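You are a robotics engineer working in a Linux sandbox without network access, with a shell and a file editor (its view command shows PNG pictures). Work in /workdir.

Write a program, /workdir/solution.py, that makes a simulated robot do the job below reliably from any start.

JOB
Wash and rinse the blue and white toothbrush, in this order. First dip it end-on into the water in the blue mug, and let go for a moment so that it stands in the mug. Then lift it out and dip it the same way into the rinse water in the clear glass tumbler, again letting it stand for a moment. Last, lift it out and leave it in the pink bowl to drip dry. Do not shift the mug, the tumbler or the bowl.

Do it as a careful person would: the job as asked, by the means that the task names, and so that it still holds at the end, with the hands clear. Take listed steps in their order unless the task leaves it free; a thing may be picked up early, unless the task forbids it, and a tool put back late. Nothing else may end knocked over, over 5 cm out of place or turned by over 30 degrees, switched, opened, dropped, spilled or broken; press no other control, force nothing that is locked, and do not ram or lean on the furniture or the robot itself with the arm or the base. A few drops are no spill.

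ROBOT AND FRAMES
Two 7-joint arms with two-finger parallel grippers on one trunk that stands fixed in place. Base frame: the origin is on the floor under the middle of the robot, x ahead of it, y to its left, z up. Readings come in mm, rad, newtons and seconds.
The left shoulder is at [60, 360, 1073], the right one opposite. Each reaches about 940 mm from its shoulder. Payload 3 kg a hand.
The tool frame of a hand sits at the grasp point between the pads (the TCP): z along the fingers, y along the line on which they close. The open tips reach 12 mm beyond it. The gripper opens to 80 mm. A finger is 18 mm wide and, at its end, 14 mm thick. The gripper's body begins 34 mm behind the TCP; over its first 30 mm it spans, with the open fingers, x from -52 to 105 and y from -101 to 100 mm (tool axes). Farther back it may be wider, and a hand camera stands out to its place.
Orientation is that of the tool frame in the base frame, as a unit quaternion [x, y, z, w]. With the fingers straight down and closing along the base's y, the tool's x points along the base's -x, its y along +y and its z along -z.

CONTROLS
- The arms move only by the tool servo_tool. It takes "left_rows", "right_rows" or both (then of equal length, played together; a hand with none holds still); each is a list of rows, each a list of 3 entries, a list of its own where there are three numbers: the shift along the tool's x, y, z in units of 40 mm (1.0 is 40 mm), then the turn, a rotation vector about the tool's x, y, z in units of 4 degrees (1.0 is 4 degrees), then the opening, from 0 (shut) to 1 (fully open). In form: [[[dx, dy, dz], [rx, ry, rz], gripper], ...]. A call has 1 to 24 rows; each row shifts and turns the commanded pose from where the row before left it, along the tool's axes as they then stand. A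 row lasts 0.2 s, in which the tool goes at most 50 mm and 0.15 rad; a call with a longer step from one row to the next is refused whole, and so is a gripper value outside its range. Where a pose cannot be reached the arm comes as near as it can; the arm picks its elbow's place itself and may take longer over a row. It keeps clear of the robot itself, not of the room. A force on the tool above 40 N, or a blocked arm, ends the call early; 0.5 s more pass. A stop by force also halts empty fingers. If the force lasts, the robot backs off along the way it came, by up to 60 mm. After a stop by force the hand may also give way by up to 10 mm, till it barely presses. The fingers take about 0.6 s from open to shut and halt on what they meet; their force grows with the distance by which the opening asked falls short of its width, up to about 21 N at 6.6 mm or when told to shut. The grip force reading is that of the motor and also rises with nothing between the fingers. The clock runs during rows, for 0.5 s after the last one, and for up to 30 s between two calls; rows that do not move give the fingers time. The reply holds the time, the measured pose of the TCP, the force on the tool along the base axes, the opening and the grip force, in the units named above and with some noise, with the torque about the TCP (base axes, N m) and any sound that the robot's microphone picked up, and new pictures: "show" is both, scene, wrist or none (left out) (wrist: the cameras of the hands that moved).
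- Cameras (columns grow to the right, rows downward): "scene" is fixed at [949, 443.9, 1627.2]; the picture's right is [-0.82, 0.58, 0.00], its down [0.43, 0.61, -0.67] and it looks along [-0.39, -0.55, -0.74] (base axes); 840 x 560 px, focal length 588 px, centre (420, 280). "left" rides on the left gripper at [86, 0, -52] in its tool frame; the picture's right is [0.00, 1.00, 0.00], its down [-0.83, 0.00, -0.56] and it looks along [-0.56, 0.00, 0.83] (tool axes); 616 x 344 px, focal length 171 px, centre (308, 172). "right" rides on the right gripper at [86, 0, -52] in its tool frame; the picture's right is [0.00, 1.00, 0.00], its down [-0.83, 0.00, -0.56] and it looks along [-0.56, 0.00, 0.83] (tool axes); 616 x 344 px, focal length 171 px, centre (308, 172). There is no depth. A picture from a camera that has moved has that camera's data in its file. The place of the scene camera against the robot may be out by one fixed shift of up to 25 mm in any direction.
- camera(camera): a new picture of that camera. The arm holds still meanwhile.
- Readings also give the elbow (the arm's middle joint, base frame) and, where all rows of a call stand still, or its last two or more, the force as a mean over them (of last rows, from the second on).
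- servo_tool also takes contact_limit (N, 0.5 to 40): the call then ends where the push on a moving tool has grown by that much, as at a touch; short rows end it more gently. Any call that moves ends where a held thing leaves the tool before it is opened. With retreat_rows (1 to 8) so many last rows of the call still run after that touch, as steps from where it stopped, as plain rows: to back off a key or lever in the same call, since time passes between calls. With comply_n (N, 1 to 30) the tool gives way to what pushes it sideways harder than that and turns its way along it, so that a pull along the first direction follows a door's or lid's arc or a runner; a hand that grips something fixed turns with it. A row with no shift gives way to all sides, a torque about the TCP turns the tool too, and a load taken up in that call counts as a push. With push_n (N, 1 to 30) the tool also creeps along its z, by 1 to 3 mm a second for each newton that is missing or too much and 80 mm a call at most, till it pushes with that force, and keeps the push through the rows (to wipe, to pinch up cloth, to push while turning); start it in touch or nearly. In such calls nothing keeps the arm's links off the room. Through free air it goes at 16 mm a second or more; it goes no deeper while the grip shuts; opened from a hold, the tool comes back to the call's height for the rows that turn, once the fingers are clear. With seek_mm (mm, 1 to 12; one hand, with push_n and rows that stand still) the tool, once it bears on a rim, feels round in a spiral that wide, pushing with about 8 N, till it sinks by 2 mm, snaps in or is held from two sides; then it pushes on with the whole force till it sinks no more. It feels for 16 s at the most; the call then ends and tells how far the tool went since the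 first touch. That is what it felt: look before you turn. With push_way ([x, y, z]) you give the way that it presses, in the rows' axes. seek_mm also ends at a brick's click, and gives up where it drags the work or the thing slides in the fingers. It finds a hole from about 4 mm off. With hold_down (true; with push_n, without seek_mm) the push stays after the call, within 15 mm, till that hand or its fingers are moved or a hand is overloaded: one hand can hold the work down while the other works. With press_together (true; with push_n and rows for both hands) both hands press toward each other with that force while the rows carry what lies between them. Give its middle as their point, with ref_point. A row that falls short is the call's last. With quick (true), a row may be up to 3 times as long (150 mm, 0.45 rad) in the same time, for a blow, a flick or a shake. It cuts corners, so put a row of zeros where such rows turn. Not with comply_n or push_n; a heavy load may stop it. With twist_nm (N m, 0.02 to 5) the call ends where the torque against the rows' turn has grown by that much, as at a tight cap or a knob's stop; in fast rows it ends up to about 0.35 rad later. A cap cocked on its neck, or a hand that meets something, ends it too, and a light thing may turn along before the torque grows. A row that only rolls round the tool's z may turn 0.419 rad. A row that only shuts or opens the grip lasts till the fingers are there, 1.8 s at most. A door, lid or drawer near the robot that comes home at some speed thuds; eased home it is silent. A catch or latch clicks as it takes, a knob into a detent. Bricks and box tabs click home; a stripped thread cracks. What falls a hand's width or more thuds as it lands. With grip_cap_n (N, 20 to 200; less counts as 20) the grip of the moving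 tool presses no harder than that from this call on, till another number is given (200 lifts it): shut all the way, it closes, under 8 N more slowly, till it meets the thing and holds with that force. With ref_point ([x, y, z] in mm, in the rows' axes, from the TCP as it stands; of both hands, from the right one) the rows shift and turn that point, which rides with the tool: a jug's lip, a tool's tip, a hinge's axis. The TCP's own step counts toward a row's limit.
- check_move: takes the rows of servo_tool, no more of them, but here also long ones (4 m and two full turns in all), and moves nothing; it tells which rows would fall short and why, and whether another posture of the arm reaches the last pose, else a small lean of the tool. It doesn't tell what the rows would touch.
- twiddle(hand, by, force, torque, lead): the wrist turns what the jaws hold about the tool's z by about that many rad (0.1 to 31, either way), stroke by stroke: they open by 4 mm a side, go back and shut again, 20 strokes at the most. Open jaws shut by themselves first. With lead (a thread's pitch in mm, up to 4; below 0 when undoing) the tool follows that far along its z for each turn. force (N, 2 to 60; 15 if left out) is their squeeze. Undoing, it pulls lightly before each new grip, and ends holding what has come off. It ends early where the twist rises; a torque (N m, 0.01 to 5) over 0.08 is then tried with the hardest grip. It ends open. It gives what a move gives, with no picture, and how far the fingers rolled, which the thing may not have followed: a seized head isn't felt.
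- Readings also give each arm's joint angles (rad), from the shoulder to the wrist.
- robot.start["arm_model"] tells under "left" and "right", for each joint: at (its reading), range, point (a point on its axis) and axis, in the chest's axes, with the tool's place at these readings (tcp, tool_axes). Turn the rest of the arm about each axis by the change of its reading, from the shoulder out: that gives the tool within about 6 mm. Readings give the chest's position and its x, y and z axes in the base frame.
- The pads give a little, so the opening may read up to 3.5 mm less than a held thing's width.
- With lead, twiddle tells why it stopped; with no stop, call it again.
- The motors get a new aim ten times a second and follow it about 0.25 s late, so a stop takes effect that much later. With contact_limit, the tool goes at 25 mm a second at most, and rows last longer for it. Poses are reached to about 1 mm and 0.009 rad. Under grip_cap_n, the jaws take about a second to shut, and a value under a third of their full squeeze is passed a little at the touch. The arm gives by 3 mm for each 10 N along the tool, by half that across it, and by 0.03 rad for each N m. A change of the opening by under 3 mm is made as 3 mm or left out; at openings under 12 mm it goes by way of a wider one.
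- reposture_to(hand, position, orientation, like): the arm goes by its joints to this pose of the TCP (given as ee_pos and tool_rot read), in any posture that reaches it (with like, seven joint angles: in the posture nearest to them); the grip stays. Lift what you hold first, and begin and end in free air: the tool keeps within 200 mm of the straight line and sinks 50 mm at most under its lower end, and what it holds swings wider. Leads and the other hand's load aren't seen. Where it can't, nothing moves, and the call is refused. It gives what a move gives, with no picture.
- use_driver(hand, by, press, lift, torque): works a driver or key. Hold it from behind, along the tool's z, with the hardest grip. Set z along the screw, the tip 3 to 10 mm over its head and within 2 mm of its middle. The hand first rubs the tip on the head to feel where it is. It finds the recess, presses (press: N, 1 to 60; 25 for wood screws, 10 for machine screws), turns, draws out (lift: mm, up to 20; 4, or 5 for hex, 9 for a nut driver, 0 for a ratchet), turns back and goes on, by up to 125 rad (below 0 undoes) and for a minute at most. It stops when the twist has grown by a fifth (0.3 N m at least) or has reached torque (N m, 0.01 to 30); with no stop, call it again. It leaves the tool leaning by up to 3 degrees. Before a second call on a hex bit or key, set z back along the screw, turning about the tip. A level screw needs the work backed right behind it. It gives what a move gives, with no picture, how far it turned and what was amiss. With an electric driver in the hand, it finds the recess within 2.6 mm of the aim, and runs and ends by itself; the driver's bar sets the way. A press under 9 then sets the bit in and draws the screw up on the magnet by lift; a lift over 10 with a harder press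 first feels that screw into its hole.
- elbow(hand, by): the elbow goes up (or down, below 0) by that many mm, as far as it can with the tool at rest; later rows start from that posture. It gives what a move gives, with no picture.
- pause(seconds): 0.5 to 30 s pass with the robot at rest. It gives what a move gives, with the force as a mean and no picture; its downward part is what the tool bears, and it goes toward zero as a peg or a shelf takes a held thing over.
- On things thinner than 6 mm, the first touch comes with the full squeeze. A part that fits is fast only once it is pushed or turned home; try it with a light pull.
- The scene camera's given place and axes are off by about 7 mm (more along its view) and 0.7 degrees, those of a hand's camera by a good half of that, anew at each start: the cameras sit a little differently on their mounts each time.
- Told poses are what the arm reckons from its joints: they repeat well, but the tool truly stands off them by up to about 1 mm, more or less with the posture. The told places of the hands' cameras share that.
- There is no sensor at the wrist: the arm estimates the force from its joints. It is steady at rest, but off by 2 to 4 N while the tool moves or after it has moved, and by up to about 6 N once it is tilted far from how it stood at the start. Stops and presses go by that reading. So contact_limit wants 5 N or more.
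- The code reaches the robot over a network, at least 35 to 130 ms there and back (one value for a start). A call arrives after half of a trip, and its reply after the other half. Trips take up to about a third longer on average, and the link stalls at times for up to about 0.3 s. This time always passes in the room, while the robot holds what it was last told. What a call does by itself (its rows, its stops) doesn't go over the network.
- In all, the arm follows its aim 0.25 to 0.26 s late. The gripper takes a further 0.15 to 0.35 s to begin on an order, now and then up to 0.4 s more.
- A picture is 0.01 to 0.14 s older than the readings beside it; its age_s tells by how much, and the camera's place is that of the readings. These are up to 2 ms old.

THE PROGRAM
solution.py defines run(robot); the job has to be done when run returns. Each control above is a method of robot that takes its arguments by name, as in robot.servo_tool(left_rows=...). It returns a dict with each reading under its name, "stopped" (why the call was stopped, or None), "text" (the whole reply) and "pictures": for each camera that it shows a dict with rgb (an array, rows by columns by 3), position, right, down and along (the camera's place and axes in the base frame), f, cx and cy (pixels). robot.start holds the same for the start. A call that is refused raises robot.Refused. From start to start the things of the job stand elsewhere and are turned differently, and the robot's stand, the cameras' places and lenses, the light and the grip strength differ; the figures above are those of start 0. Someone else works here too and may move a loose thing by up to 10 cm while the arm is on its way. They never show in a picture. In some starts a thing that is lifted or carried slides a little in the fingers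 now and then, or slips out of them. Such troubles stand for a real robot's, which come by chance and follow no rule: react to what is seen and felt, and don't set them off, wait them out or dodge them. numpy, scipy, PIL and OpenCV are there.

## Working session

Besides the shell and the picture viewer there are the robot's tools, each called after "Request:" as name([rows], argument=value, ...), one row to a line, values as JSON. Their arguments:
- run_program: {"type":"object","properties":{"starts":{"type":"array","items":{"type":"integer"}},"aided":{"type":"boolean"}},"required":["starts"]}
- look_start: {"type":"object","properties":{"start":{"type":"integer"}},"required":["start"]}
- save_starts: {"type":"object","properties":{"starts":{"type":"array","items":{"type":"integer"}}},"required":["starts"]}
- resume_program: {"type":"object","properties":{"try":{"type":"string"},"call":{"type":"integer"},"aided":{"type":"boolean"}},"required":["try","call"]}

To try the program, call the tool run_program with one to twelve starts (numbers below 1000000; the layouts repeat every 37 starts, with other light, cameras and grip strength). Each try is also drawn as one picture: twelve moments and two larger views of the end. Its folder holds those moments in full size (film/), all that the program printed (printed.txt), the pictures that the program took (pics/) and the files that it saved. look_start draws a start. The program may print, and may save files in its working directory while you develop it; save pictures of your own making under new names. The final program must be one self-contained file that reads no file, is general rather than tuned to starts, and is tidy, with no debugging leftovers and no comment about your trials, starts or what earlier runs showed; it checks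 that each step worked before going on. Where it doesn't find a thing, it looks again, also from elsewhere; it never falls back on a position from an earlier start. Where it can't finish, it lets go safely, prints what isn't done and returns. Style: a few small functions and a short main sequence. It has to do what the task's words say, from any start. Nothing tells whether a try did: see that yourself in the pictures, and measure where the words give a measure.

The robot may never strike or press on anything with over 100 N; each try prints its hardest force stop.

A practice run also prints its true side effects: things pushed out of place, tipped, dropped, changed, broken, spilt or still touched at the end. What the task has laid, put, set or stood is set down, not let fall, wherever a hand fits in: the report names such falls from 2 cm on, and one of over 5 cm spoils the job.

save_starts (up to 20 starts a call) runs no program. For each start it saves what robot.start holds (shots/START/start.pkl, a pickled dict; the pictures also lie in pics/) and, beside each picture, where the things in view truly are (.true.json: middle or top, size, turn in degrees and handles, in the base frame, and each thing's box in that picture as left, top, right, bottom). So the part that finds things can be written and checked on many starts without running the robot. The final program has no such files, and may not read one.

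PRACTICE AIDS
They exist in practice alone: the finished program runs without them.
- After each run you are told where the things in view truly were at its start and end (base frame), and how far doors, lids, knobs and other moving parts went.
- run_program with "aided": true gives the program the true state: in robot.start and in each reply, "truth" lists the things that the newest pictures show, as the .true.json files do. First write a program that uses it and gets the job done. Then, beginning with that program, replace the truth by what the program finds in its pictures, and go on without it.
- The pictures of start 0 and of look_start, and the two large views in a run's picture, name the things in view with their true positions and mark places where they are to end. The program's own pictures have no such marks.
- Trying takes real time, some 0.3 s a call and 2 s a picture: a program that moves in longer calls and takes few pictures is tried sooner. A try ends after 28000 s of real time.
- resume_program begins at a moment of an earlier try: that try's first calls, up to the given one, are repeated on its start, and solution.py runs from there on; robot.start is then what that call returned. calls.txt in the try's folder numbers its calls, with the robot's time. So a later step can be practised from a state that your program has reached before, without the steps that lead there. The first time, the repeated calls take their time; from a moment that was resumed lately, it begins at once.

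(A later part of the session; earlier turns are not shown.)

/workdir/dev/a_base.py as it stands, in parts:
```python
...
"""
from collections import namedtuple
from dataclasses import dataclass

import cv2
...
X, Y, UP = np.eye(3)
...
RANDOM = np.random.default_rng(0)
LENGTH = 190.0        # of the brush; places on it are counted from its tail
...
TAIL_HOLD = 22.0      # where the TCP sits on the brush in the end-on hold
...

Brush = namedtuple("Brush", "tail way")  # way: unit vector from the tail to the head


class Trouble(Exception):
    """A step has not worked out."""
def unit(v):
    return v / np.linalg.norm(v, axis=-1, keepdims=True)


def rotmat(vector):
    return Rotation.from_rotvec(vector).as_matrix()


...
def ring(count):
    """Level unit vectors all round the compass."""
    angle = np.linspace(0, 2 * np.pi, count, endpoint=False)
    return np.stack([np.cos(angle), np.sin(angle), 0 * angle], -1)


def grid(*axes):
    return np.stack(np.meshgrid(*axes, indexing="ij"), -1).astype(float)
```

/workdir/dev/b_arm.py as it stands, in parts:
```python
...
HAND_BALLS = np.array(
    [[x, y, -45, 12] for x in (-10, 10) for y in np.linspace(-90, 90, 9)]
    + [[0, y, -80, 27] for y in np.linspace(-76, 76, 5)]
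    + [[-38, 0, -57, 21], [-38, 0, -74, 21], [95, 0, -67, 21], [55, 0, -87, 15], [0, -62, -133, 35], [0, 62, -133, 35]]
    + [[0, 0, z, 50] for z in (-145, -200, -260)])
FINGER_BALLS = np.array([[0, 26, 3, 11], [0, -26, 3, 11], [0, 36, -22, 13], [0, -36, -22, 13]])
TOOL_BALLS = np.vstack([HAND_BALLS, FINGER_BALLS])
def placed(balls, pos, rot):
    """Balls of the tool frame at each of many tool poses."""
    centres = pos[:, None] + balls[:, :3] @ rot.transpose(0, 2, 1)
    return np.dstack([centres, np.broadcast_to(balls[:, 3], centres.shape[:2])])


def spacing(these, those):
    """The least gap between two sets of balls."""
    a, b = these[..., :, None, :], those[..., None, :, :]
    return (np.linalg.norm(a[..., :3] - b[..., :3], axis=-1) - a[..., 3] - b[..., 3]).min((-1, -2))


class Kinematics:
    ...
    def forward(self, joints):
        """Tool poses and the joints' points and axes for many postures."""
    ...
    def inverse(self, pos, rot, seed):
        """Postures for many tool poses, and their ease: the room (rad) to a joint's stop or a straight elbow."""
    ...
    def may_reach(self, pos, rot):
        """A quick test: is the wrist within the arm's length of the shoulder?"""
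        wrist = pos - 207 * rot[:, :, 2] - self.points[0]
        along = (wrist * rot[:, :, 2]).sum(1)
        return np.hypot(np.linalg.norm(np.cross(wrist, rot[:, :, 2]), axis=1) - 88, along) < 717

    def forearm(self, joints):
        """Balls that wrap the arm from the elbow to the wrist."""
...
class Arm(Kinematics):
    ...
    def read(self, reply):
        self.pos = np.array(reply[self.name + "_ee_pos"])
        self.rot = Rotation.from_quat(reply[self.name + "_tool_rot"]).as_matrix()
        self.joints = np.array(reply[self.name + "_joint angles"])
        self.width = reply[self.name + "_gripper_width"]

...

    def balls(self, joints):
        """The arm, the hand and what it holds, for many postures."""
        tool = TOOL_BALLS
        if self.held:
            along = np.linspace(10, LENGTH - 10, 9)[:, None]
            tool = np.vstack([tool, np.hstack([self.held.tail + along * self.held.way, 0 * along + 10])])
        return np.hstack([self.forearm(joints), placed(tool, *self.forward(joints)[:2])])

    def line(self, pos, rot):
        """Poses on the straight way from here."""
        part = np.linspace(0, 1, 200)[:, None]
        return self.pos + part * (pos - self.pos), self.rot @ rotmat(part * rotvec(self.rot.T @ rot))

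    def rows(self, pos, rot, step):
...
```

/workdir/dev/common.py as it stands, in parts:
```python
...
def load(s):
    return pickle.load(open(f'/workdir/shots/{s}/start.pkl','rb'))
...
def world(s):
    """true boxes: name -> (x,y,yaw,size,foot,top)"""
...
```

View /workdir/dev/z.jpg

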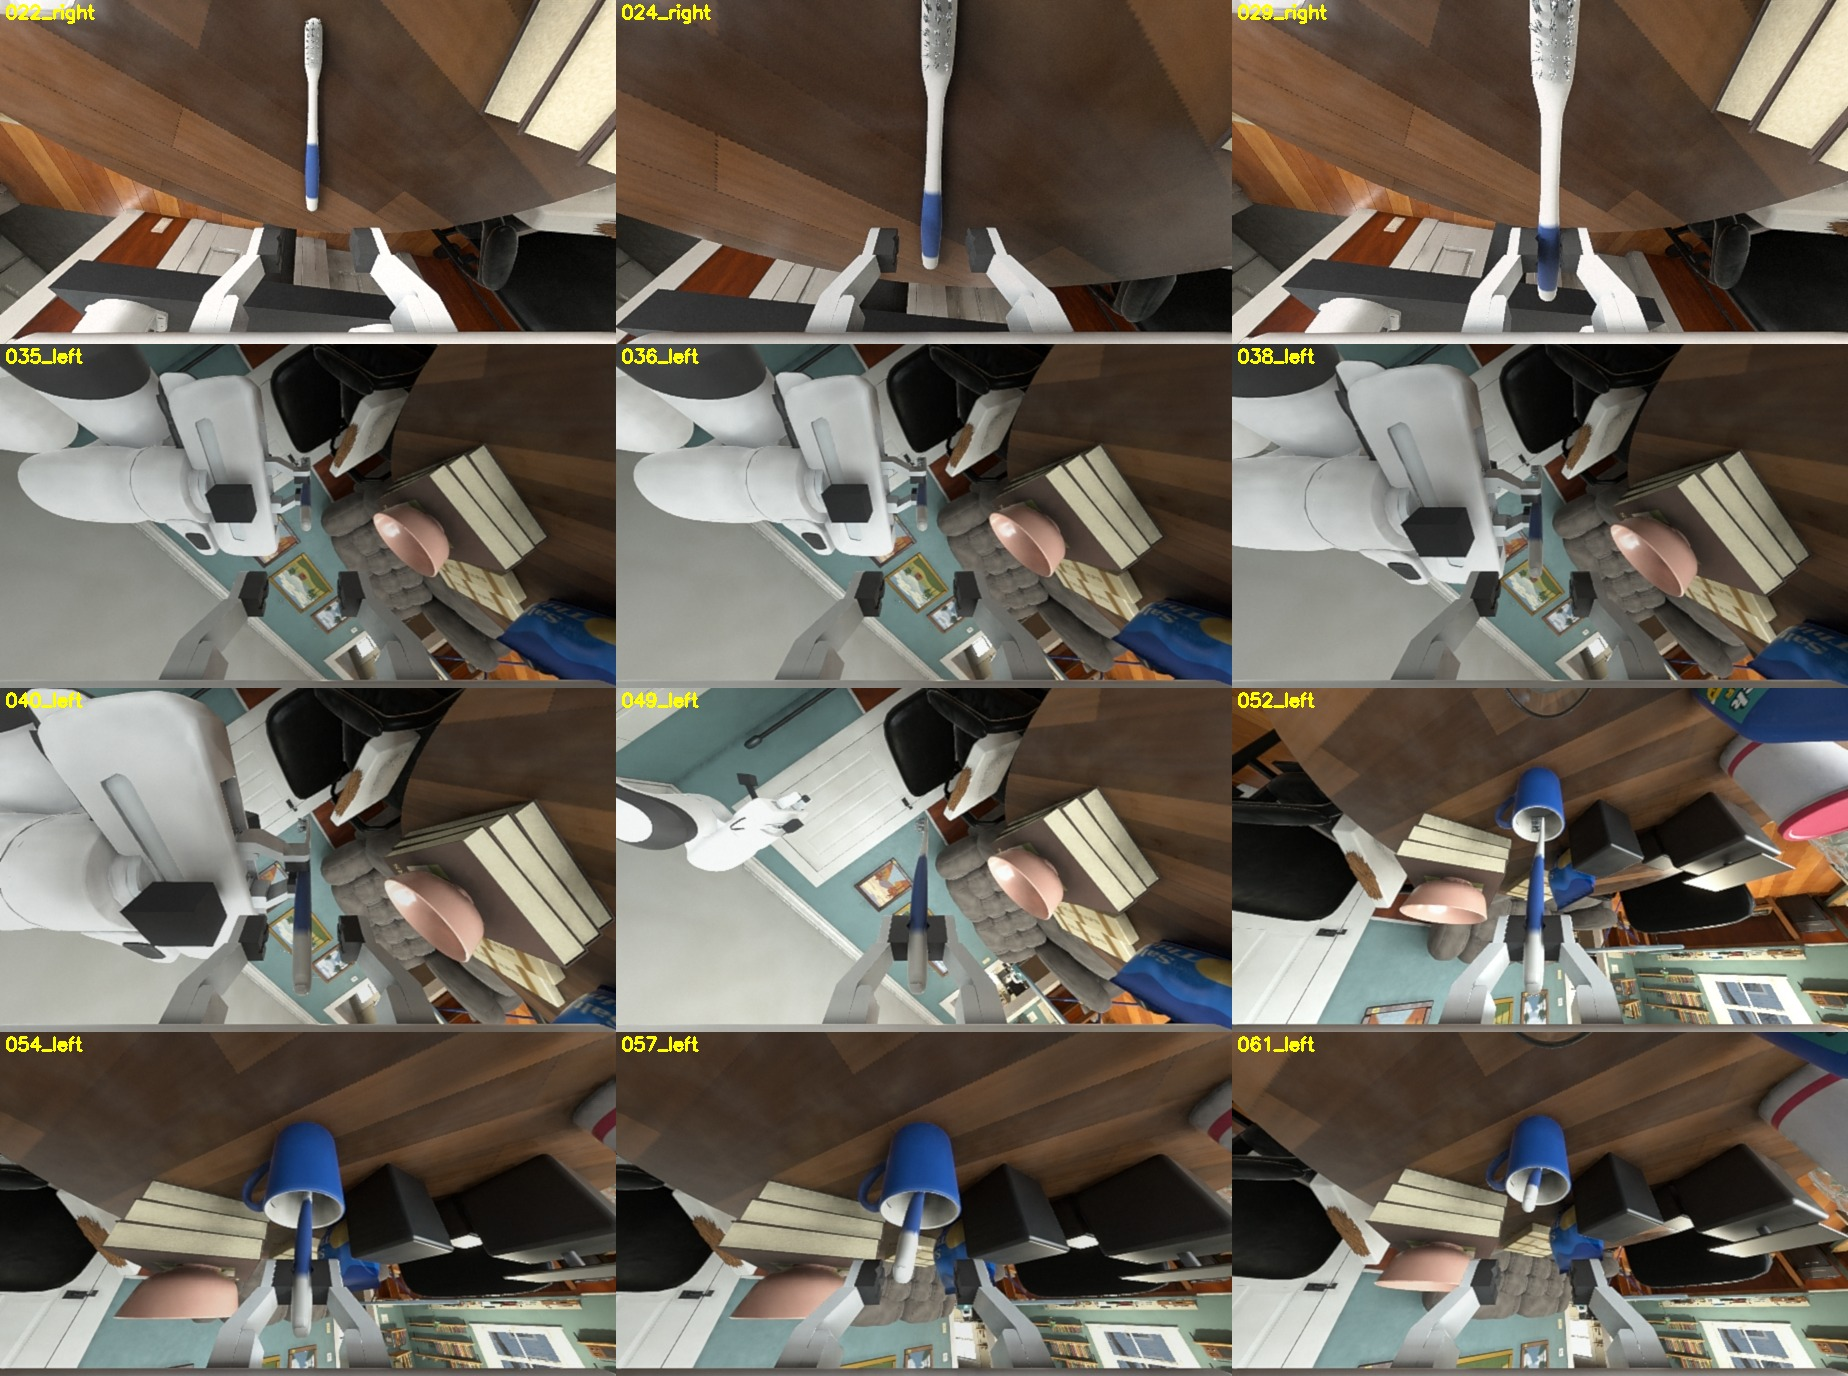

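View /workdir/dev/z2.jpg

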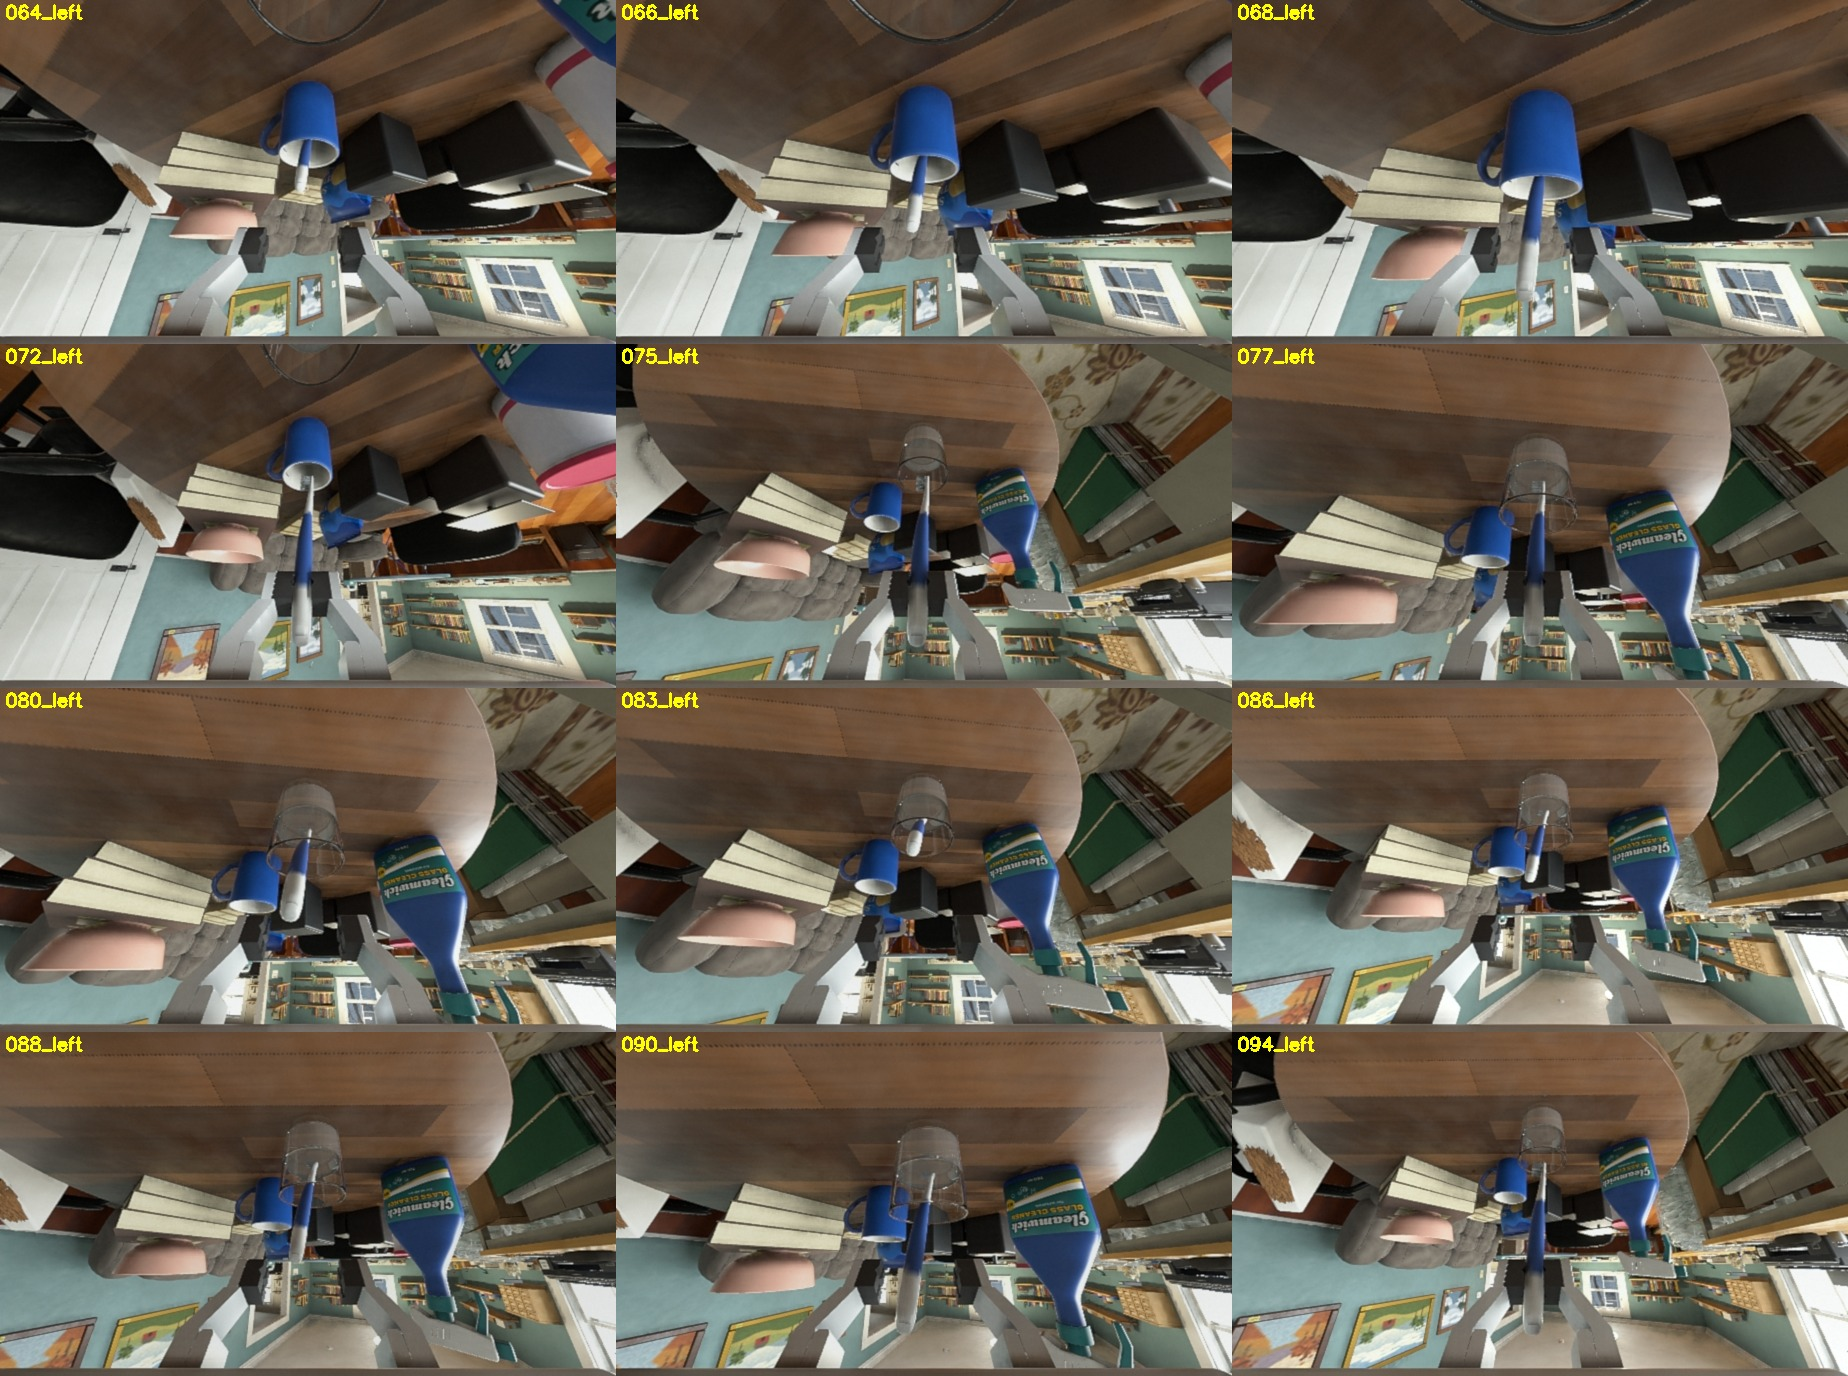

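View /workdir/dev/z3.jpg

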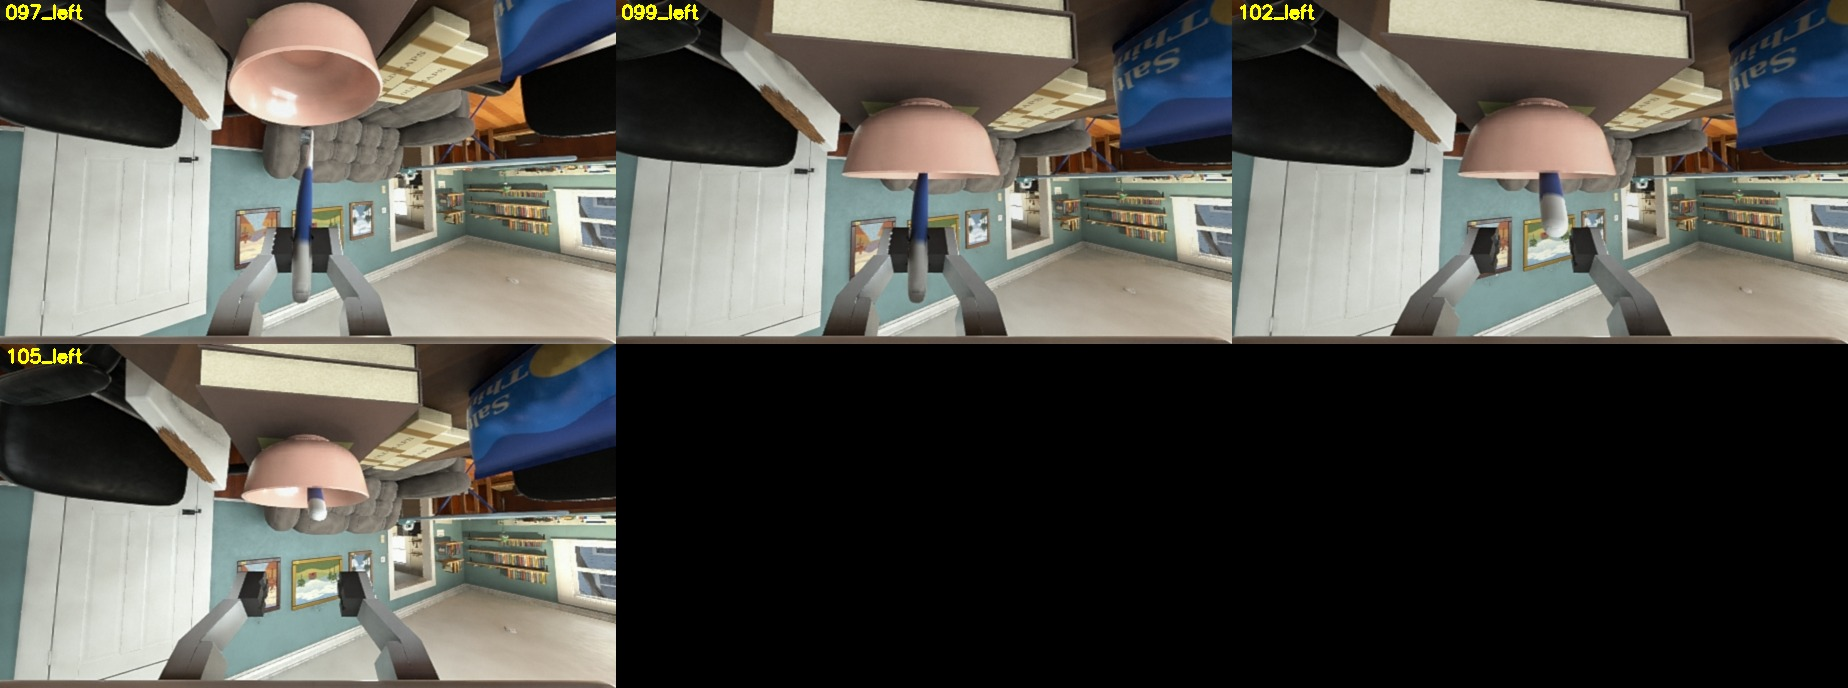

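```bash
cd /workdir/dev; df -h /workdir | tail -1; du -sh ../runs/006_start2; ls ../runs/006_start2 ../runs/006_start2/pics | head -20; cat plan0.py | head -40; python3 -c "
import numpy as np, cv2
h=np.load('../runs/006_start2/heights.npy'); 
im=cv2.applyColorMap(np.clip((h-690)/350*255,0,255).astype('u1'),cv2.COLORMAP_TURBO)[::-1,::-1]
cv2.imwrite('z.jpg',cv2.resize(im,None,fx=3,fy=3,interpolation=cv2.INTER_NEAREST))
"
```

```text
/dev/vda        252G  1.9G   80G   3% /
28M	../runs/006_start2
../runs/006_start2:
calls.txt
film
film.png
heights.npy
pics
printed.txt
solution.py

../runs/006_start2/pics:
000_left.json
000_left.png
000_right.json
000_right.png
000_scene.json
000_scene.png
001_left.json
001_left.png
001_right.json
001_right.png
from common import *; from kin import *
from scipy import ndimage as ni
ORIGIN=np.array([150.,-700,750]); CELL=6.; SHAPE=(190,234,75)
GX,GY=np.meshgrid(*[ORIGIN[i]+CELL*np.arange(SHAPE[i]) for i in(0,1)],indexing='ij')
def true_heights(W):
    H=np.zeros(SHAPE[:2])
    for n,(x,y,yaw,a,c,top) in W.items():
        if n=='brush': continue
        if yaw is None: m=np.hypot(GX-x,GY-y)<a/2+2
        else:
            t=np.radians(yaw); m=(abs((GX-x)*np.cos(t)+(GY-y)*np.sin(t))<a/2+5)&(abs(-(GX-x)*np.sin(t)+(GY-y)*np.cos(t))<c/2+5)
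        H[m]=np.maximum(H[m],top)
    return H
class Space:
    def __init__(s,H):
        s.field=(ni.distance_transform_edt(ORIGIN[2]+CELL*np.arange(SHAPE[2])>H[...,None])*CELL).astype('f4')
    def gap(s,P):
        return ni.map_coordinates(s.field,np.moveaxis((P-ORIGIN)/CELL,-1,0),order=1,cval=200)
HAND=np.array([[x,y,-45,12] for x in(-10,10) for y in np.linspace(-90,90,9)]+[[0,y,-80,27] for y in np.linspace(-76,76,5)]+
  [[-38,0,-57,21],[-38,0,-74,21],[95,0,-67,21],[55,0,-87,15],[0,-62,-133,35],[0,62,-133,35],[0,0,-140,48],[0,0,-200,50],[0,0,-260,50]],float)
FING=np.array([[0,26,3,11],[0,-26,3,11],[0,36,-22,13],[0,-36,-22,13]],float)
def hand_gap(sp,pos,rot):
    P=pos[:,None]+np.einsum('nij,kj->nki',rot,np.vstack([HAND,FING])[:,:3])
    g=sp.gap(P); g[:,:len(HAND)]=np.minimum(g[:,:len(HAND)],P[:,:len(HAND),2]-750+4)
    return (g-np.r_[HAND[:,3],FING[:,3]]).min(1)
def arm_gap(sp,ch,q):
    _,_,pts,ax=ch.forward(q); e,w=pts[:,3],pts[:,5]
    P=np.stack([w+70*ax[:,5],w-70*ax[:,5],.75*w+.25*e+60*ax[:,5],.75*w+.25*e-60*ax[:,5],.5*w+.5*e,e],1)
    return (np.minimum(sp.gap(P),P[...,2]-750)-65).min(1)
def poses(point,b,theta,rolls):
    """tool rotations for brush dirs b (N,3) x rolls -> (N,R,3,3); roll 0: fingers from the upper side"""
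    up=unit(UP-b*(b@UP)[:,None]); side=np.cross(b,up)
    n=up[:,None]*np.cos(rolls)[:,None]+side[:,None]*np.sin(rolls)[:,None]
    if theta>90: n=-n
    a=np.radians(theta); bb=b[:,None]
    z=bb*np.sin(a)-n*np.cos(a); x=bb*np.cos(a)+n*np.sin(a)
    R=np.stack([x,np.cross(z,x),z],-1)
    return np.broadcast_to(point[:,None],z.shape).reshape(-1,3),R.reshape(-1,3,3)
def score(sp,ch,pos,rot,back):
    """min(clearance) if reachable"""
```

View /workdir/dev/z.jpg

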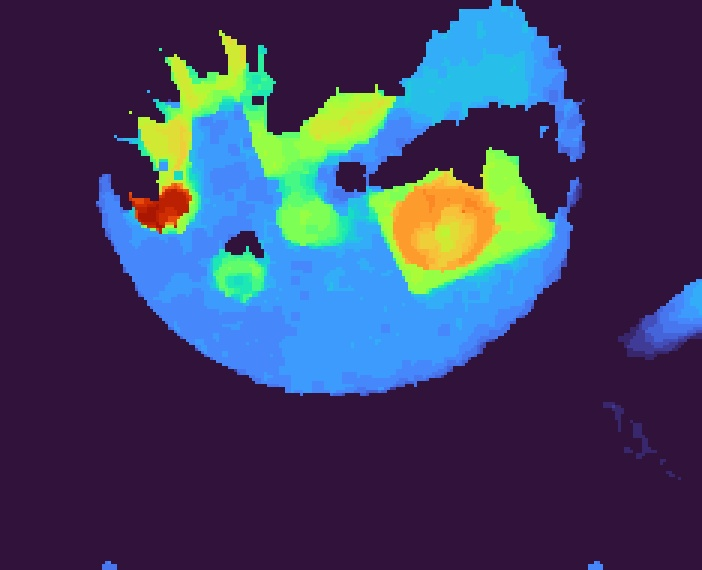

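```bash
cd /workdir/dev; python3 - <<'EOF'
s=open('b_arm.py').read()
s=s.replace('''    def balls(self, joints):
        """The arm, the hand and what it holds, for many postures."""
        tool = TOOL_BALLS
        if self.held:
            along = np.linspace(10, LENGTH - 10, 9)[:, None]
            tool = np.vstack([tool, np.hstack([self.held.tail + along * self.held.way, 0 * along + 10])])
        return np.hstack([self.forearm(joints), placed(tool, *self.forward(joints)[:2])])
''','''    def balls(self, joints):
        """The arm, the hand and what it holds, for many postures."""
        tool = np.vstack([TOOL_BALLS, self.held.balls]) if self.held else TOOL_BALLS
        return np.hstack([self.forearm(joints), placed(tool, *self.forward(joints)[:2])])

    def carried(self):
        return Brush(self.pos + self.rot @ self.held.tail, self.rot @ self.held.way)

    def aligned(self, brush, hold):
        """The tool pose, turned least from here, at which this hold (tool frame) is at the brush's place."""
        rot = Rotation.align_vectors(brush.way, self.rot @ hold.way)[0].as_matrix() @ self.rot
        return brush.tail - rot @ hold.tail, rot
''')
open('b_arm.py','w').write(s)
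s=open('a_base.py').read()
s=s.replace('''Brush = namedtuple("Brush", "tail way")  # way: unit vector from the tail to the head

''','''
class Brush(NamedTuple):
    tail: np.ndarray
    way: np.ndarray  # unit vector from the tail to the head

    def at(self, along):
        return self.tail + np.multiply.outer(along, self.way)

    @property
    def balls(self):
        return np.pad(self.at(np.linspace(10, LENGTH - 10, 9)), ((0, 0), (0, 1)), constant_values=10)

''').replace('from collections import namedtuple\nfrom dataclasses import dataclass','from dataclasses import dataclass\nfrom typing import NamedTuple')
open('a_base.py','w').write(s)
EOF
cat > d_plan.py <<'EOF'


# ---------------------------------------------------------------- planning

CELL = 6.0
CELLS = grid(np.arange(150, 1290, CELL), np.arange(-700, 700, CELL))
END_ON = Brush(-TAIL_HOLD * UP, UP)
LEVEL_JAWS = np.array([-35, 0, 35, 145, 180, 215])  # rolls about the brush at which no finger is under it


class Stance(NamedTuple):
    """A way for an arm to hold the brush at some place, reached straight from a hover place."""
    merit: float
    arm: Arm
    brush: Brush
    hold: Brush         # the brush in the tool frame
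    pos: np.ndarray
    rot: np.ndarray
    back: np.ndarray    # from there to the hover place
    joints: np.ndarray  # at the hover place

    def times(self, factor):
        return self._replace(merit=self.merit * factor)


def best(options):
    return max(options, key=lambda option: option.merit)


class Space:
    """The room left over the table."""

    def __init__(self, table, heights, vessels):
        self.table = table
        top = ndimage.binary_fill_holes(ndimage.binary_closing(heights > table - 30, iterations=8))
        self.inland = CELL * ndimage.distance_transform_edt(top)
        heights = heights.copy()
        for vessel in vessels:
            heights[np.linalg.norm(CELLS - vessel.rim[:2], axis=-1) < vessel.radius + 3] = vessel.rim[2]
        free = table + CELL * np.arange(75) > np.where(heights > table + 25, heights, 0)[..., None]
        self.field = (CELL * ndimage.distance_transform_edt(free)).astype(np.float32)

    def gaps(self, balls):
        cell = (balls[..., :3] - [*CELLS[0, 0], self.table]) / CELL
        return ndimage.map_coordinates(self.field, np.moveaxis(cell, -1, 0), order=1, cval=300) - balls[..., 3]

    def gap(self, balls):
        """The least gap to the things and to the table top."""
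        return np.minimum(self.gaps(balls), balls[..., 2] - balls[..., 3] - self.table + 5).min(-1)

    def sheltered(self, points):
        """From 0 beyond the table's edge to 1 well within it."""
        cell = (points[..., :2] - CELLS[0, 0]) / CELL
        return np.minimum(ndimage.map_coordinates(self.inland, np.moveaxis(cell, -1, 0), order=1) / 150, 1)


def side_hold(along, slant):
    """A hold across the lying brush with the fingertips just over the table; slant: degrees about the jaws' line."""
    turn = rotmat(np.radians(-slant) * Y)
    way, down = turn @ X, turn @ UP * np.sign(turn[0, 0])
    return Brush((12 * down[2] + 9 * abs(down[0]) - 3.2) * down - along * way, way)


def tool_pose(brush, hold, roll):
    """The tool pose that has this hold at the brush's place, rolled about it by so many degrees."""
    across = rotmat(np.radians(roll) * brush.way) @ unit(np.cross(brush.way, UP))
    rot = np.column_stack([brush.way, across, np.cross(brush.way, across)]) @ [hold.way, Y, np.cross(hold.way, Y)]
    return brush.tail - rot @ hold.tail, rot


def stances(space, arm, wishes):
    """Rate (brush, hold, roll, back) wishes from 0 to 1 by clearance and ease; a number for back means along the tool."""
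    pos, rot = map(np.array, zip(*(tool_pose(*wish[:3]) for wish in wishes)))
    back = np.array([wish[3] if np.ndim(wish[3]) else -wish[3] * r[:, 2] for wish, r in zip(wishes, rot)])
    merit, joints = np.zeros(len(pos)), np.zeros((len(pos), 7))
    gap = np.min([np.minimum(space.gap(placed(HAND_BALLS, at, rot)), space.gaps(placed(FINGER_BALLS, at + 12 * UP, rot)).min(1) + 5)
                  for at in pos + np.linspace(0, 1, 5)[:, None, None] * back], 0)
    fit = np.flatnonzero((gap > 6) & arm.may_reach(pos, rot) & arm.may_reach(pos + back, rot))
    for roll in (0.5, -2.2) if len(fit) else ():
        there, ease = arm.inverse(pos[fit], rot[fit], np.r_[arm.REST[:6], roll])
        above, ease_above = arm.inverse((pos + back)[fit], rot[fit], there)
        room = np.min([gap[fit], space.gap(arm.forearm(there)) - 10, space.gap(arm.forearm(above)) - 10], 0)
        worth = np.clip((room - 6) / 30, 0, 1) ** 0.7 * np.clip(np.minimum(ease, ease_above) / 0.5, 0, 1) ** 0.5
        worth *= 1 - 0.08 * abs(above[:, 4]) - 0.03 * abs(above[:, 6] - arm.REST[6])
        better = worth > merit[fit]
        merit[fit[better]], joints[fit[better]] = worth[better], above[better]
    return [Stance(m, arm, *wish[:2], *rest) for m, wish, *rest in zip(merit, wishes, pos, rot, back, joints)]


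def plan_puts(space, arms, vessels):
    """Each arm's best way to put the brush in the first vessel, such that it can be taken on to the others."""
    vessel, compass = vessels[0], ring(18)

    def round_the_compass(arm, how, back):
        brushes = [vessel.leaning(way, how) for way in compass]
        options = stances(space, arm, [(brush, END_ON, roll, back(brush)) for brush in brushes for roll in LEVEL_JAWS])
        return [best(options[i:i + len(LEVEL_JAWS)]) for i in range(0, len(options), len(LEVEL_JAWS))]

    onward = np.ones(len(compass))
    if vessels[1:]:
        then = plan_puts(space, arms, vessels[1:])
        onward = np.max([[pick.merit * then[arm].merit for pick in round_the_compass(arm, vessel.rest, lambda _: 70)] for arm in arms], 0)
        onward = (onward + ndimage.minimum_filter(onward, 3, mode="wrap") + 0.01) / 2
    return {arm: best(map(Stance.times, round_the_compass(arm, vessel.put, vessel.way_out), onward)) for arm in arms}


def plan_handover(space, giver, hold, taker):
    """The best pair of stances at which the giver offers the tail to the taker, and its merit."""
    rolls = np.arange(0, 360, 45)
    ways = [rotmat(-taker.side * np.radians(turn) * UP) @ rotmat(np.radians(dip) * Y) @ X for turn in (45, 80) for dip in (15, 45)]
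    brushes = [Brush(middle + space.table * UP - 95 * way, way)
               for middle in grid([560, 680], [-90, 90], [220, 300]).reshape(-1, 3) for way in ways]
    offers = stances(space, giver, [(brush, hold, roll, 70) for brush in brushes for roll in rolls])
    takes = stances(space, taker, [(brush, END_ON, roll + turn, 80) for turn in (90, 270) for brush in brushes for roll in rolls])
    pairs = [(0, None, None)]
    for offer, take in zip(2 * offers, takes):
        if offer.merit * take.merit:
            hands = [placed(TOOL_BALLS, s.pos[None], s.rot[None])[0] for s in (offer, take)]
            limbs = [s.arm.forearm(s.joints[None])[0] for s in (offer, take)]
            gap = min(spacing(*hands), spacing(limbs[0], np.vstack([hands[1], limbs[1]])) - 50, spacing(hands[0], limbs[1]) - 50)
            over_table = 0.3 + 0.7 * space.sheltered(offer.brush.balls).mean()
            pairs.append((offer.merit * take.merit * np.clip((gap - 3) / 20, 0, 1) * over_table, offer, take))
    return max(pairs, key=lambda pair: pair[0])


def plan_pick(space, arms, brush, puts):
    """The best way to pick the brush up: end-on by an arm that goes on with it, or across it for a handover."""
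    choice = best([pick.times(puts[arm].merit) for arm in arms
                   for pick in stances(space, arm, [(brush, END_ON, roll, 70) for roll in LEVEL_JAWS])])
    wishes = [(brush, side_hold(along, slant), 180 * (slant < 90), 100 * UP)
              for along in (85, 105, 125, 140) for slant in (0, 22, 45, 158, 180, 202)]
    options = [(pick.times(puts[taker].merit / 2), taker) for arm, taker in (arms, arms[::-1]) for pick in stances(space, arm, wishes)]
    for pick, taker in sorted(options, key=lambda option: -option[0].merit)[:8]:
        if pick.merit * 0.8 > choice.merit:
            choice = best([choice, pick.times(plan_handover(space, pick.arm, pick.hold, taker)[0])])
    return choice


def route(space, arm, goal, others):
    """Closely spaced postures from here to the goal: the best of many bowed ways that keep clear of all else."""
    bows = RANDOM.normal([0, -0.15, 0, 0, 0, 0.1, 0], [0.3, 0.3, 0.01, 0.4, 0.1, 0.4, 0.1], (150, 7))
    bows *= np.linspace(0, 1.3, len(bows))[:, None]

    def ways(bows, count):
        part = np.linspace(0, 1, count)[:, None]
        return arm.joints + part * (goal - arm.joints) + np.sin(np.pi * part) ** 0.8 * bows[:, None]

    joints = ways(bows, 40)
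    balls = arm.balls(joints.reshape(-1, 7))
    gap = np.minimum(space.gap(balls), spacing(balls[:, ::2], others[::2]) - 10).reshape(len(bows), -1)
    ease = np.minimum(np.minimum(joints - arm.low, arm.high - joints).min(-1), joints[..., 3] - 0.5)
    cost = np.linalg.norm(bows, axis=1) + 30 * (np.clip(1 - gap / 45, 0, None) ** 2).mean(1)
    if arm.held:
        cost -= 2 * space.sheltered(balls[:, -5]).reshape(len(bows), -1).mean(1)
    cost[(gap.min(1) < min(gap[0, 0] - 3, gap[0, -1] - 3, 15)) | (ease.min(1) < min(ease[0, 0] - 0.01, 0.08))] = np.inf
    if np.isinf(cost.min()):
        raise Trouble("there is no clear way for the arm")
    return ways(bows[[cost.argmin()]], 1000)[0]
EOF
cat > c_things.py <<'EOF'


@dataclass(eq=False)
class Vessel:
    name: str
    radius: float  # at the rim
    height: float
    put: tuple     # lean (degrees) of the brush as it is let go; its tip's way off the axis and depth under the rim
    rest: tuple    # the same once it stands by itself
    rim: np.ndarray = None

    def leaning(self, compass, how):
        """The brush in this vessel, head down, with the head towards a compass direction."""
        lean, off, depth = how
        way = np.sin(np.radians(lean)) * compass - np.cos(np.radians(lean)) * UP
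        return Brush(self.rim + off * compass - depth * UP - LENGTH * way, way)

    def contains(self, brush):
        tip = brush.at(LENGTH - 10) - self.rim
        return np.linalg.norm(tip[:2]) < self.radius and -self.height - 10 < tip[2] < -25

    def way_out(self, brush):
        """The shift that brings the brush's tip over the middle of the rim."""
        return self.rim + 30 * UP - brush.at(LENGTH)


def vessels():
    return [Vessel("mug", 39, 95, (24, 17, 82), (31, 29, 87)), Vessel("tumbler", 39, 92, (24, 15, 75), (31, 25, 80)),
            Vessel("pink bowl", 84, 76, (54, 24, 60), (55, 30, 62))]
EOF
cat > t_plan.py <<'EOF'
import sys,time
src=''.join(open(f).read() for f in ('a_base.py','b_arm.py','c_see0.py','c_things.py','d_plan.py'))
exec(src)
import common
def true_heights(W):
    H=np.zeros(CELLS.shape[:2]); GX,GY=CELLS[...,0],CELLS[...,1]
    H[np.hypot(GX-1000,GY-20)<500]=745
    for n,(x,y,yaw,a,c,top) in W.items():
        if n=='brush': continue
        if yaw is None: m=np.hypot(GX-x,GY-y)<a/2+4
        else:
            t=np.radians(yaw); m=(abs((GX-x)*np.cos(t)+(GY-y)*np.sin(t))<a/2+7)&(abs(-(GX-x)*np.sin(t)+(GY-y)*np.cos(t))<c/2+7)
        H[m]=np.maximum(H[m],top)
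    return H
class R: pass
def setup(s):
    r=R(); r.start=common.load(s); arms=[Arm(r,n) for n in('left','right')]
    W=common.world(s); V=vessels()
    for v,n in zip(V,('mug','tumbler','bowl')): v.rim=np.array([*W[n][:2],W[n][5]])
    sp=Space(750,true_heights(W),V); x,y,yaw=W['brush'][:3]; way=np.array([np.cos(np.radians(yaw)),np.sin(np.radians(yaw)),0])
    return arms,V,sp,Brush(np.array([x,y,754])-95*way,way)
if __name__=='__main__':
  for s in map(int,sys.argv[1:]):
    arms,V,sp,b=setup(s); t=time.time()
    puts=plan_puts(sp,arms,V); t1=time.time(); p=plan_pick(sp,arms,b,puts); t2=time.time()
    tk=arms[p.arm is arms[0]]
    m,o,k=plan_handover(sp,p.arm,p.hold,tk) if p.merit else (0,None,None)
    print(s,'puts',[round(puts[a].merit,2) for a in arms],'pick',p.arm.name,round(p.merit*2/max(m,1e-9)/max(puts[tk].merit,1e-9),2),'s',round(-p.hold.tail@p.hold.way),'th',round(np.degrees(np.arctan2(p.hold.way[2],p.hold.way[0]))),'ho',round(m,2),o and o.brush.at(95).round(),o and o.brush.way.round(1),'t',round(t1-t,1),round(t2-t1,1),flush=True)
EOF
export OMP_NUM_THREADS=1; (python3 t_plan.py $(seq 0 2 36) > /tmp/a.txt 2>&1 &) ; python3 t_plan.py $(seq 1 2 36) > /tmp/b.txt 2>&1; sleep 15; cat /tmp/a.txt /tmp/b.txt | sort -n
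```

```text
0 puts [np.float64(0.83), np.float64(0.82)] pick left 0.0 s 22 th 90 ho 0 None None t 1.4 0.0
1 puts [np.float64(0.83), np.float64(0.85)] pick left 0.0 s 22 th 90 ho 0 None None t 1.5 0.0
2 puts [np.float64(0.84), np.float64(0.75)] pick left 0.0 s 22 th 90 ho 0 None None t 1.2 0.0
3 puts [np.float64(0.85), np.float64(0.87)] pick left 0.0 s 22 th 90 ho 0 None None t 1.3 0.0
4 puts [np.float64(0.81), np.float64(0.81)] pick left 0.0 s 22 th 90 ho 0 None None t 1.6 0.0
5 puts [np.float64(0.76), np.float64(0.73)] pick left 0.0 s 22 th 90 ho 0 None None t 1.0 0.0
6 puts [np.float64(0.83), np.float64(0.85)] pick left 0.0 s 22 th 90 ho 0 None None t 1.3 0.0
7 puts [np.float64(0.85), np.float64(0.84)] pick left 0.0 s 22 th 90 ho 0 None None t 1.5 0.0
8 puts [np.float64(0.86), np.float64(0.81)] pick left 0.0 s 22 th 90 ho 0 None None t 1.2 0.0
9 puts [np.float64(0.79), np.float64(0.79)] pick left 0.0 s 22 th 90 ho 0 None None t 1.2 0.0
10 puts [np.float64(0.76), np.float64(0.0)] pick left 0.0 s 22 th 90 ho 0 None None t 1.1 0.0
11 puts [np.float64(0.81), np.float64(0.75)] pick left 0.0 s 22 th 90 ho 0 None None t 1.0 0.0
12 puts [np.float64(0.76), np.float64(0.77)] pick left 0.0 s 22 th 90 ho 0 None None t 1.2 0.0
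13 puts [np.float64(0.82), np.float64(0.8)] pick left 0.0 s 22 th 90 ho 0 None None t 1.1 0.0
14 puts [np.float64(0.78), np.float64(0.0)] pick left 0.0 s 22 th 90 ho 0 None None t 1.1 0.0
15 puts [np.float64(0.83), np.float64(0.86)] pick left 0.0 s 22 th 90 ho 0 None None t 1.4 0.0
16 puts [np.float64(0.84), np.float64(0.86)] pick left 0.0 s 22 th 90 ho 0 None None t 1.4 0.0
17 puts [np.float64(0.82), np.float64(0.76)] pick left 0.0 s 22 th 90 ho 0 None None t 1.3 0.0
18 puts [np.float64(0.86), np.float64(0.84)] pick left 0.0 s 22 th 90 ho 0 None None t 1.4 0.0
19 puts [np.float64(0.85), np.float64(0.78)] pick left 0.0 s 22 th 90 ho 0 None None t 1.3 0.0
20 puts [np.float64(0.8), np.float64(0.79)] pick left 0.0 s 22 th 90 ho 0 None None t 1.2 0.0
21 puts [np.float64(0.92), np.float64(0.89)] pick left 0.0 s 22 th 90 ho 0 None None t 1.2 0.0
22 puts [np.float64(0.85), np.float64(0.89)] pick left 0.0 s 22 th 90 ho 0 None None t 1.3 0.0
23 puts [np.float64(0.84), np.float64(0.85)] pick left 0.0 s 22 th 90 ho 0 None None t 1.3 0.0
24 puts [np.float64(0.82), np.float64(0.84)] pick left 0.0 s 22 th 90 ho 0 None None t 1.3 0.0
25 puts [np.float64(0.79), np.float64(0.36)] pick left 0.0 s 22 th 90 ho 0 None None t 1.2 0.0
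26 puts [np.float64(0.85), np.float64(0.85)] pick left 0.0 s 22 th 90 ho 0 None None t 1.4 0.0
27 puts [np.float64(0.79), np.float64(0.77)] pick left 0.0 s 22 th 90 ho 0 None None t 1.0 0.0
28 puts [np.float64(0.84), np.float64(0.81)] pick left 0.0 s 22 th 90 ho 0 None None t 1.3 0.0
29 puts [np.float64(0.83), np.float64(0.83)] pick left 0.0 s 22 th 90 ho 0 None None t 1.3 0.0
30 puts [np.float64(0.83), np.float64(0.49)] pick left 0.0 s 22 th 90 ho 0 None None t 1.2 0.0
31 puts [np.float64(0.85), np.float64(0.83)] pick left 0.0 s 22 th 90 ho 0 None None t 1.4 0.0
32 puts [np.float64(0.78), np.float64(0.0)] pick left 0.0 s 22 th 90 ho 0 None None t 0.9 0.0
33 puts [np.float64(0.84), np.float64(0.86)] pick left 0.0 s 22 th 90 ho 0 None None t 1.4 0.0
34 puts [np.float64(0.84), np.float64(0.8)] pick left 0.0 s 22 th 90 ho 0 None None t 1.3 0.0
35 puts [np.float64(0.86), np.float64(0.84)] pick left 0.0 s 22 th 90 ho 0 None None t 1.3 0.0
36 puts [np.float64(0.86), np.float64(0.86)] pick left 0.0 s 22 th 90 ho 0 None None t 1.4 0.0
```

```bash
cd /workdir/dev; sed -i 's/180 \* (slant < 90)/180 * (slant > 90)/; s/for slant in (0, 22, 45, 158, 180, 202)/for slant in (-18, 0, 22, 45, 162, 180, 202, 225)/' d_plan.py; sed -i 's/\[round(puts\[a\].merit,2) for a in arms\]/[round(float(puts[a].merit),2) for a in arms]/' t_plan.py
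export OMP_NUM_THREADS=1; (python3 t_plan.py $(seq 0 2 36) > /tmp/a.txt 2>&1 &) ; python3 t_plan.py $(seq 1 2 36) > /tmp/b.txt 2>&1; sleep 25; cat /tmp/a.txt /tmp/b.txt | sort -n
```

```text
0 puts [0.83, 0.82] pick left 0.1 s 125 th -158 ho 0.8 [ 680.   90. 1050.] [ 0.5  0.5 -0.7] t 1.4 1.0
1 puts [0.83, 0.85] pick right 0.93 s 105 th 0 ho 0.83 [ 680.   90. 1050.] [ 0.1 -0.7 -0.7] t 1.5 5.1
2 puts [0.84, 0.75] pick right 0.96 s 140 th 180 ho 0.74 [ 680.  -90. 1050.] [ 0.1 -0.7 -0.7] t 1.2 8.2
3 puts [0.85, 0.87] pick left 0.97 s 105 th -158 ho 0.8 [ 680.   90. 1050.] [ 0.5  0.5 -0.7] t 1.3 6.0
4 puts [0.81, 0.81] pick left 0.0 s 22 th 90 ho 0 None None t 1.6 0.1
5 puts [0.76, 0.73] pick right 0.98 s 140 th 0 ho 0.85 [680.  90. 970.] [ 0.2 -1.  -0.3] t 1.0 1.1
6 puts [0.83, 0.85] pick right 0.99 s 105 th 0 ho 0.83 [ 680.   90. 1050.] [ 0.1 -0.7 -0.7] t 1.5 1.8
7 puts [0.85, 0.84] pick right 0.56 s 140 th 180 ho 0.74 [ 680.  -90. 1050.] [ 0.1 -0.7 -0.7] t 1.5 6.6
8 puts [0.86, 0.81] pick right 0.99 s 105 th 0 ho 0.85 [680.  90. 970.] [ 0.2 -1.  -0.3] t 1.3 2.1
9 puts [0.79, 0.79] pick left 0.96 s 140 th -158 ho 0.8 [ 680.   90. 1050.] [ 0.5  0.5 -0.7] t 1.3 1.1
10 puts [0.76, 0.0] pick right 0.93 s 105 th 0 ho 0.85 [680.  90. 970.] [ 0.2 -1.  -0.3] t 1.3 6.3
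11 puts [0.81, 0.75] pick right 0.96 s 105 th 0 ho 0.85 [680.  90. 970.] [ 0.2 -1.  -0.3] t 1.1 2.1
12 puts [0.76, 0.77] pick left 0.96 s 85 th -158 ho 0.55 [ 680.   90. 1050.] [ 0.5  0.5 -0.7] t 1.2 8.4
13 puts [0.82, 0.8] pick right 0.98 s 105 th 0 ho 0.85 [680.  90. 970.] [ 0.2 -1.  -0.3] t 1.2 2.4
14 puts [0.78, 0.0] pick right 0.97 s 140 th 22 ho 0.88 [ 680.   90. 1050.] [ 0.1 -0.7 -0.7] t 1.2 1.2
15 puts [0.83, 0.86] pick left 0.97 s 140 th -158 ho 0.8 [ 680.   90. 1050.] [ 0.5  0.5 -0.7] t 1.5 5.2
16 puts [0.84, 0.86] pick right 0.97 s 105 th 0 ho 0.85 [680.  90. 970.] [ 0.2 -1.  -0.3] t 1.4 5.1
17 puts [0.82, 0.76] pick right 0.94 s 105 th 0 ho 0.85 [680.  90. 970.] [ 0.2 -1.  -0.3] t 1.2 6.1
18 puts [0.86, 0.84] pick left 0.76 s 140 th -158 ho 0.8 [ 680.   90. 1050.] [ 0.5  0.5 -0.7] t 1.4 1.1
19 puts [0.85, 0.78] pick right 0.99 s 140 th 0 ho 0.85 [680.  90. 970.] [ 0.2 -1.  -0.3] t 1.5 1.1
20 puts [0.8, 0.79] pick left 0.99 s 105 th 0 ho 0.83 [680. -90. 970.] [ 0.2  1.  -0.3] t 1.3 2.1
21 puts [0.92, 0.89] pick left 0.32 s 140 th -135 ho 0.81 [ 680.   90. 1050.] [ 0.5  0.5 -0.7] t 1.3 1.0
22 puts [0.85, 0.89] pick left 0.99 s 105 th 0 ho 0.83 [680. -90. 970.] [ 0.2  1.  -0.3] t 1.4 1.2
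23 puts [0.84, 0.85] pick left 0.99 s 140 th 0 ho 0.83 [ 680.   90. 1050.] [ 0.2  1.  -0.3] t 1.3 1.1
24 puts [0.82, 0.84] pick right 0.99 s 105 th 0 ho 0.83 [ 680.   90. 1050.] [ 0.1 -0.7 -0.7] t 1.4 1.7
25 puts [0.79, 0.36] pick right 0.97 s 140 th -158 ho 0.79 [ 680.  -90. 1050.] [ 0.5 -0.5 -0.7] t 1.3 1.1
26 puts [0.85, 0.85] pick left 0.0 s 22 th 90 ho 0 None None t 1.4 4.4
27 puts [0.79, 0.77] pick right 0.86 s 125 th -18 ho 0.82 [ 680.   90. 1050.] [ 0.2 -1.  -0.3] t 1.0 1.1
28 puts [0.84, 0.81] pick left 0.95 s 105 th 0 ho 0.83 [680. -90. 970.] [ 0.2  1.  -0.3] t 1.4 2.1
29 puts [0.83, 0.83] pick right 0.95 s 125 th -158 ho 0.79 [ 680.  -90. 1050.] [ 0.5 -0.5 -0.7] t 1.4 4.2
30 puts [0.83, 0.49] pick left 0.0 s 22 th 90 ho 0 None None t 1.4 8.6
31 puts [0.85, 0.83] pick right 0.33 s 140 th -135 ho 0.77 [ 680.  -90. 1050.] [ 0.1 -0.7 -0.7] t 1.5 1.4
32 puts [0.78, 0.0] pick right 0.97 s 140 th 0 ho 0.85 [680.  90. 970.] [ 0.2 -1.  -0.3] t 0.9 1.2
33 puts [0.84, 0.86] pick left 0.92 s 125 th -18 ho 0.8 [ 680.   90. 1050.] [ 0.2  1.  -0.3] t 1.4 1.1
34 puts [0.84, 0.8] pick right 0.97 s 85 th -158 ho 0.55 [ 680.  -90. 1050.] [ 0.5 -0.5 -0.7] t 1.3 8.0
35 puts [0.86, 0.84] pick left 0.97 s 140 th 0 ho 0.83 [ 680.   90. 1050.] [ 0.2  1.  -0.3] t 1.4 1.1
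36 puts [0.86, 0.86] pick left 0.95 s 105 th 0 ho 0.83 [680. -90. 970.] [ 0.2  1.  -0.3] t 1.4 5.0
```

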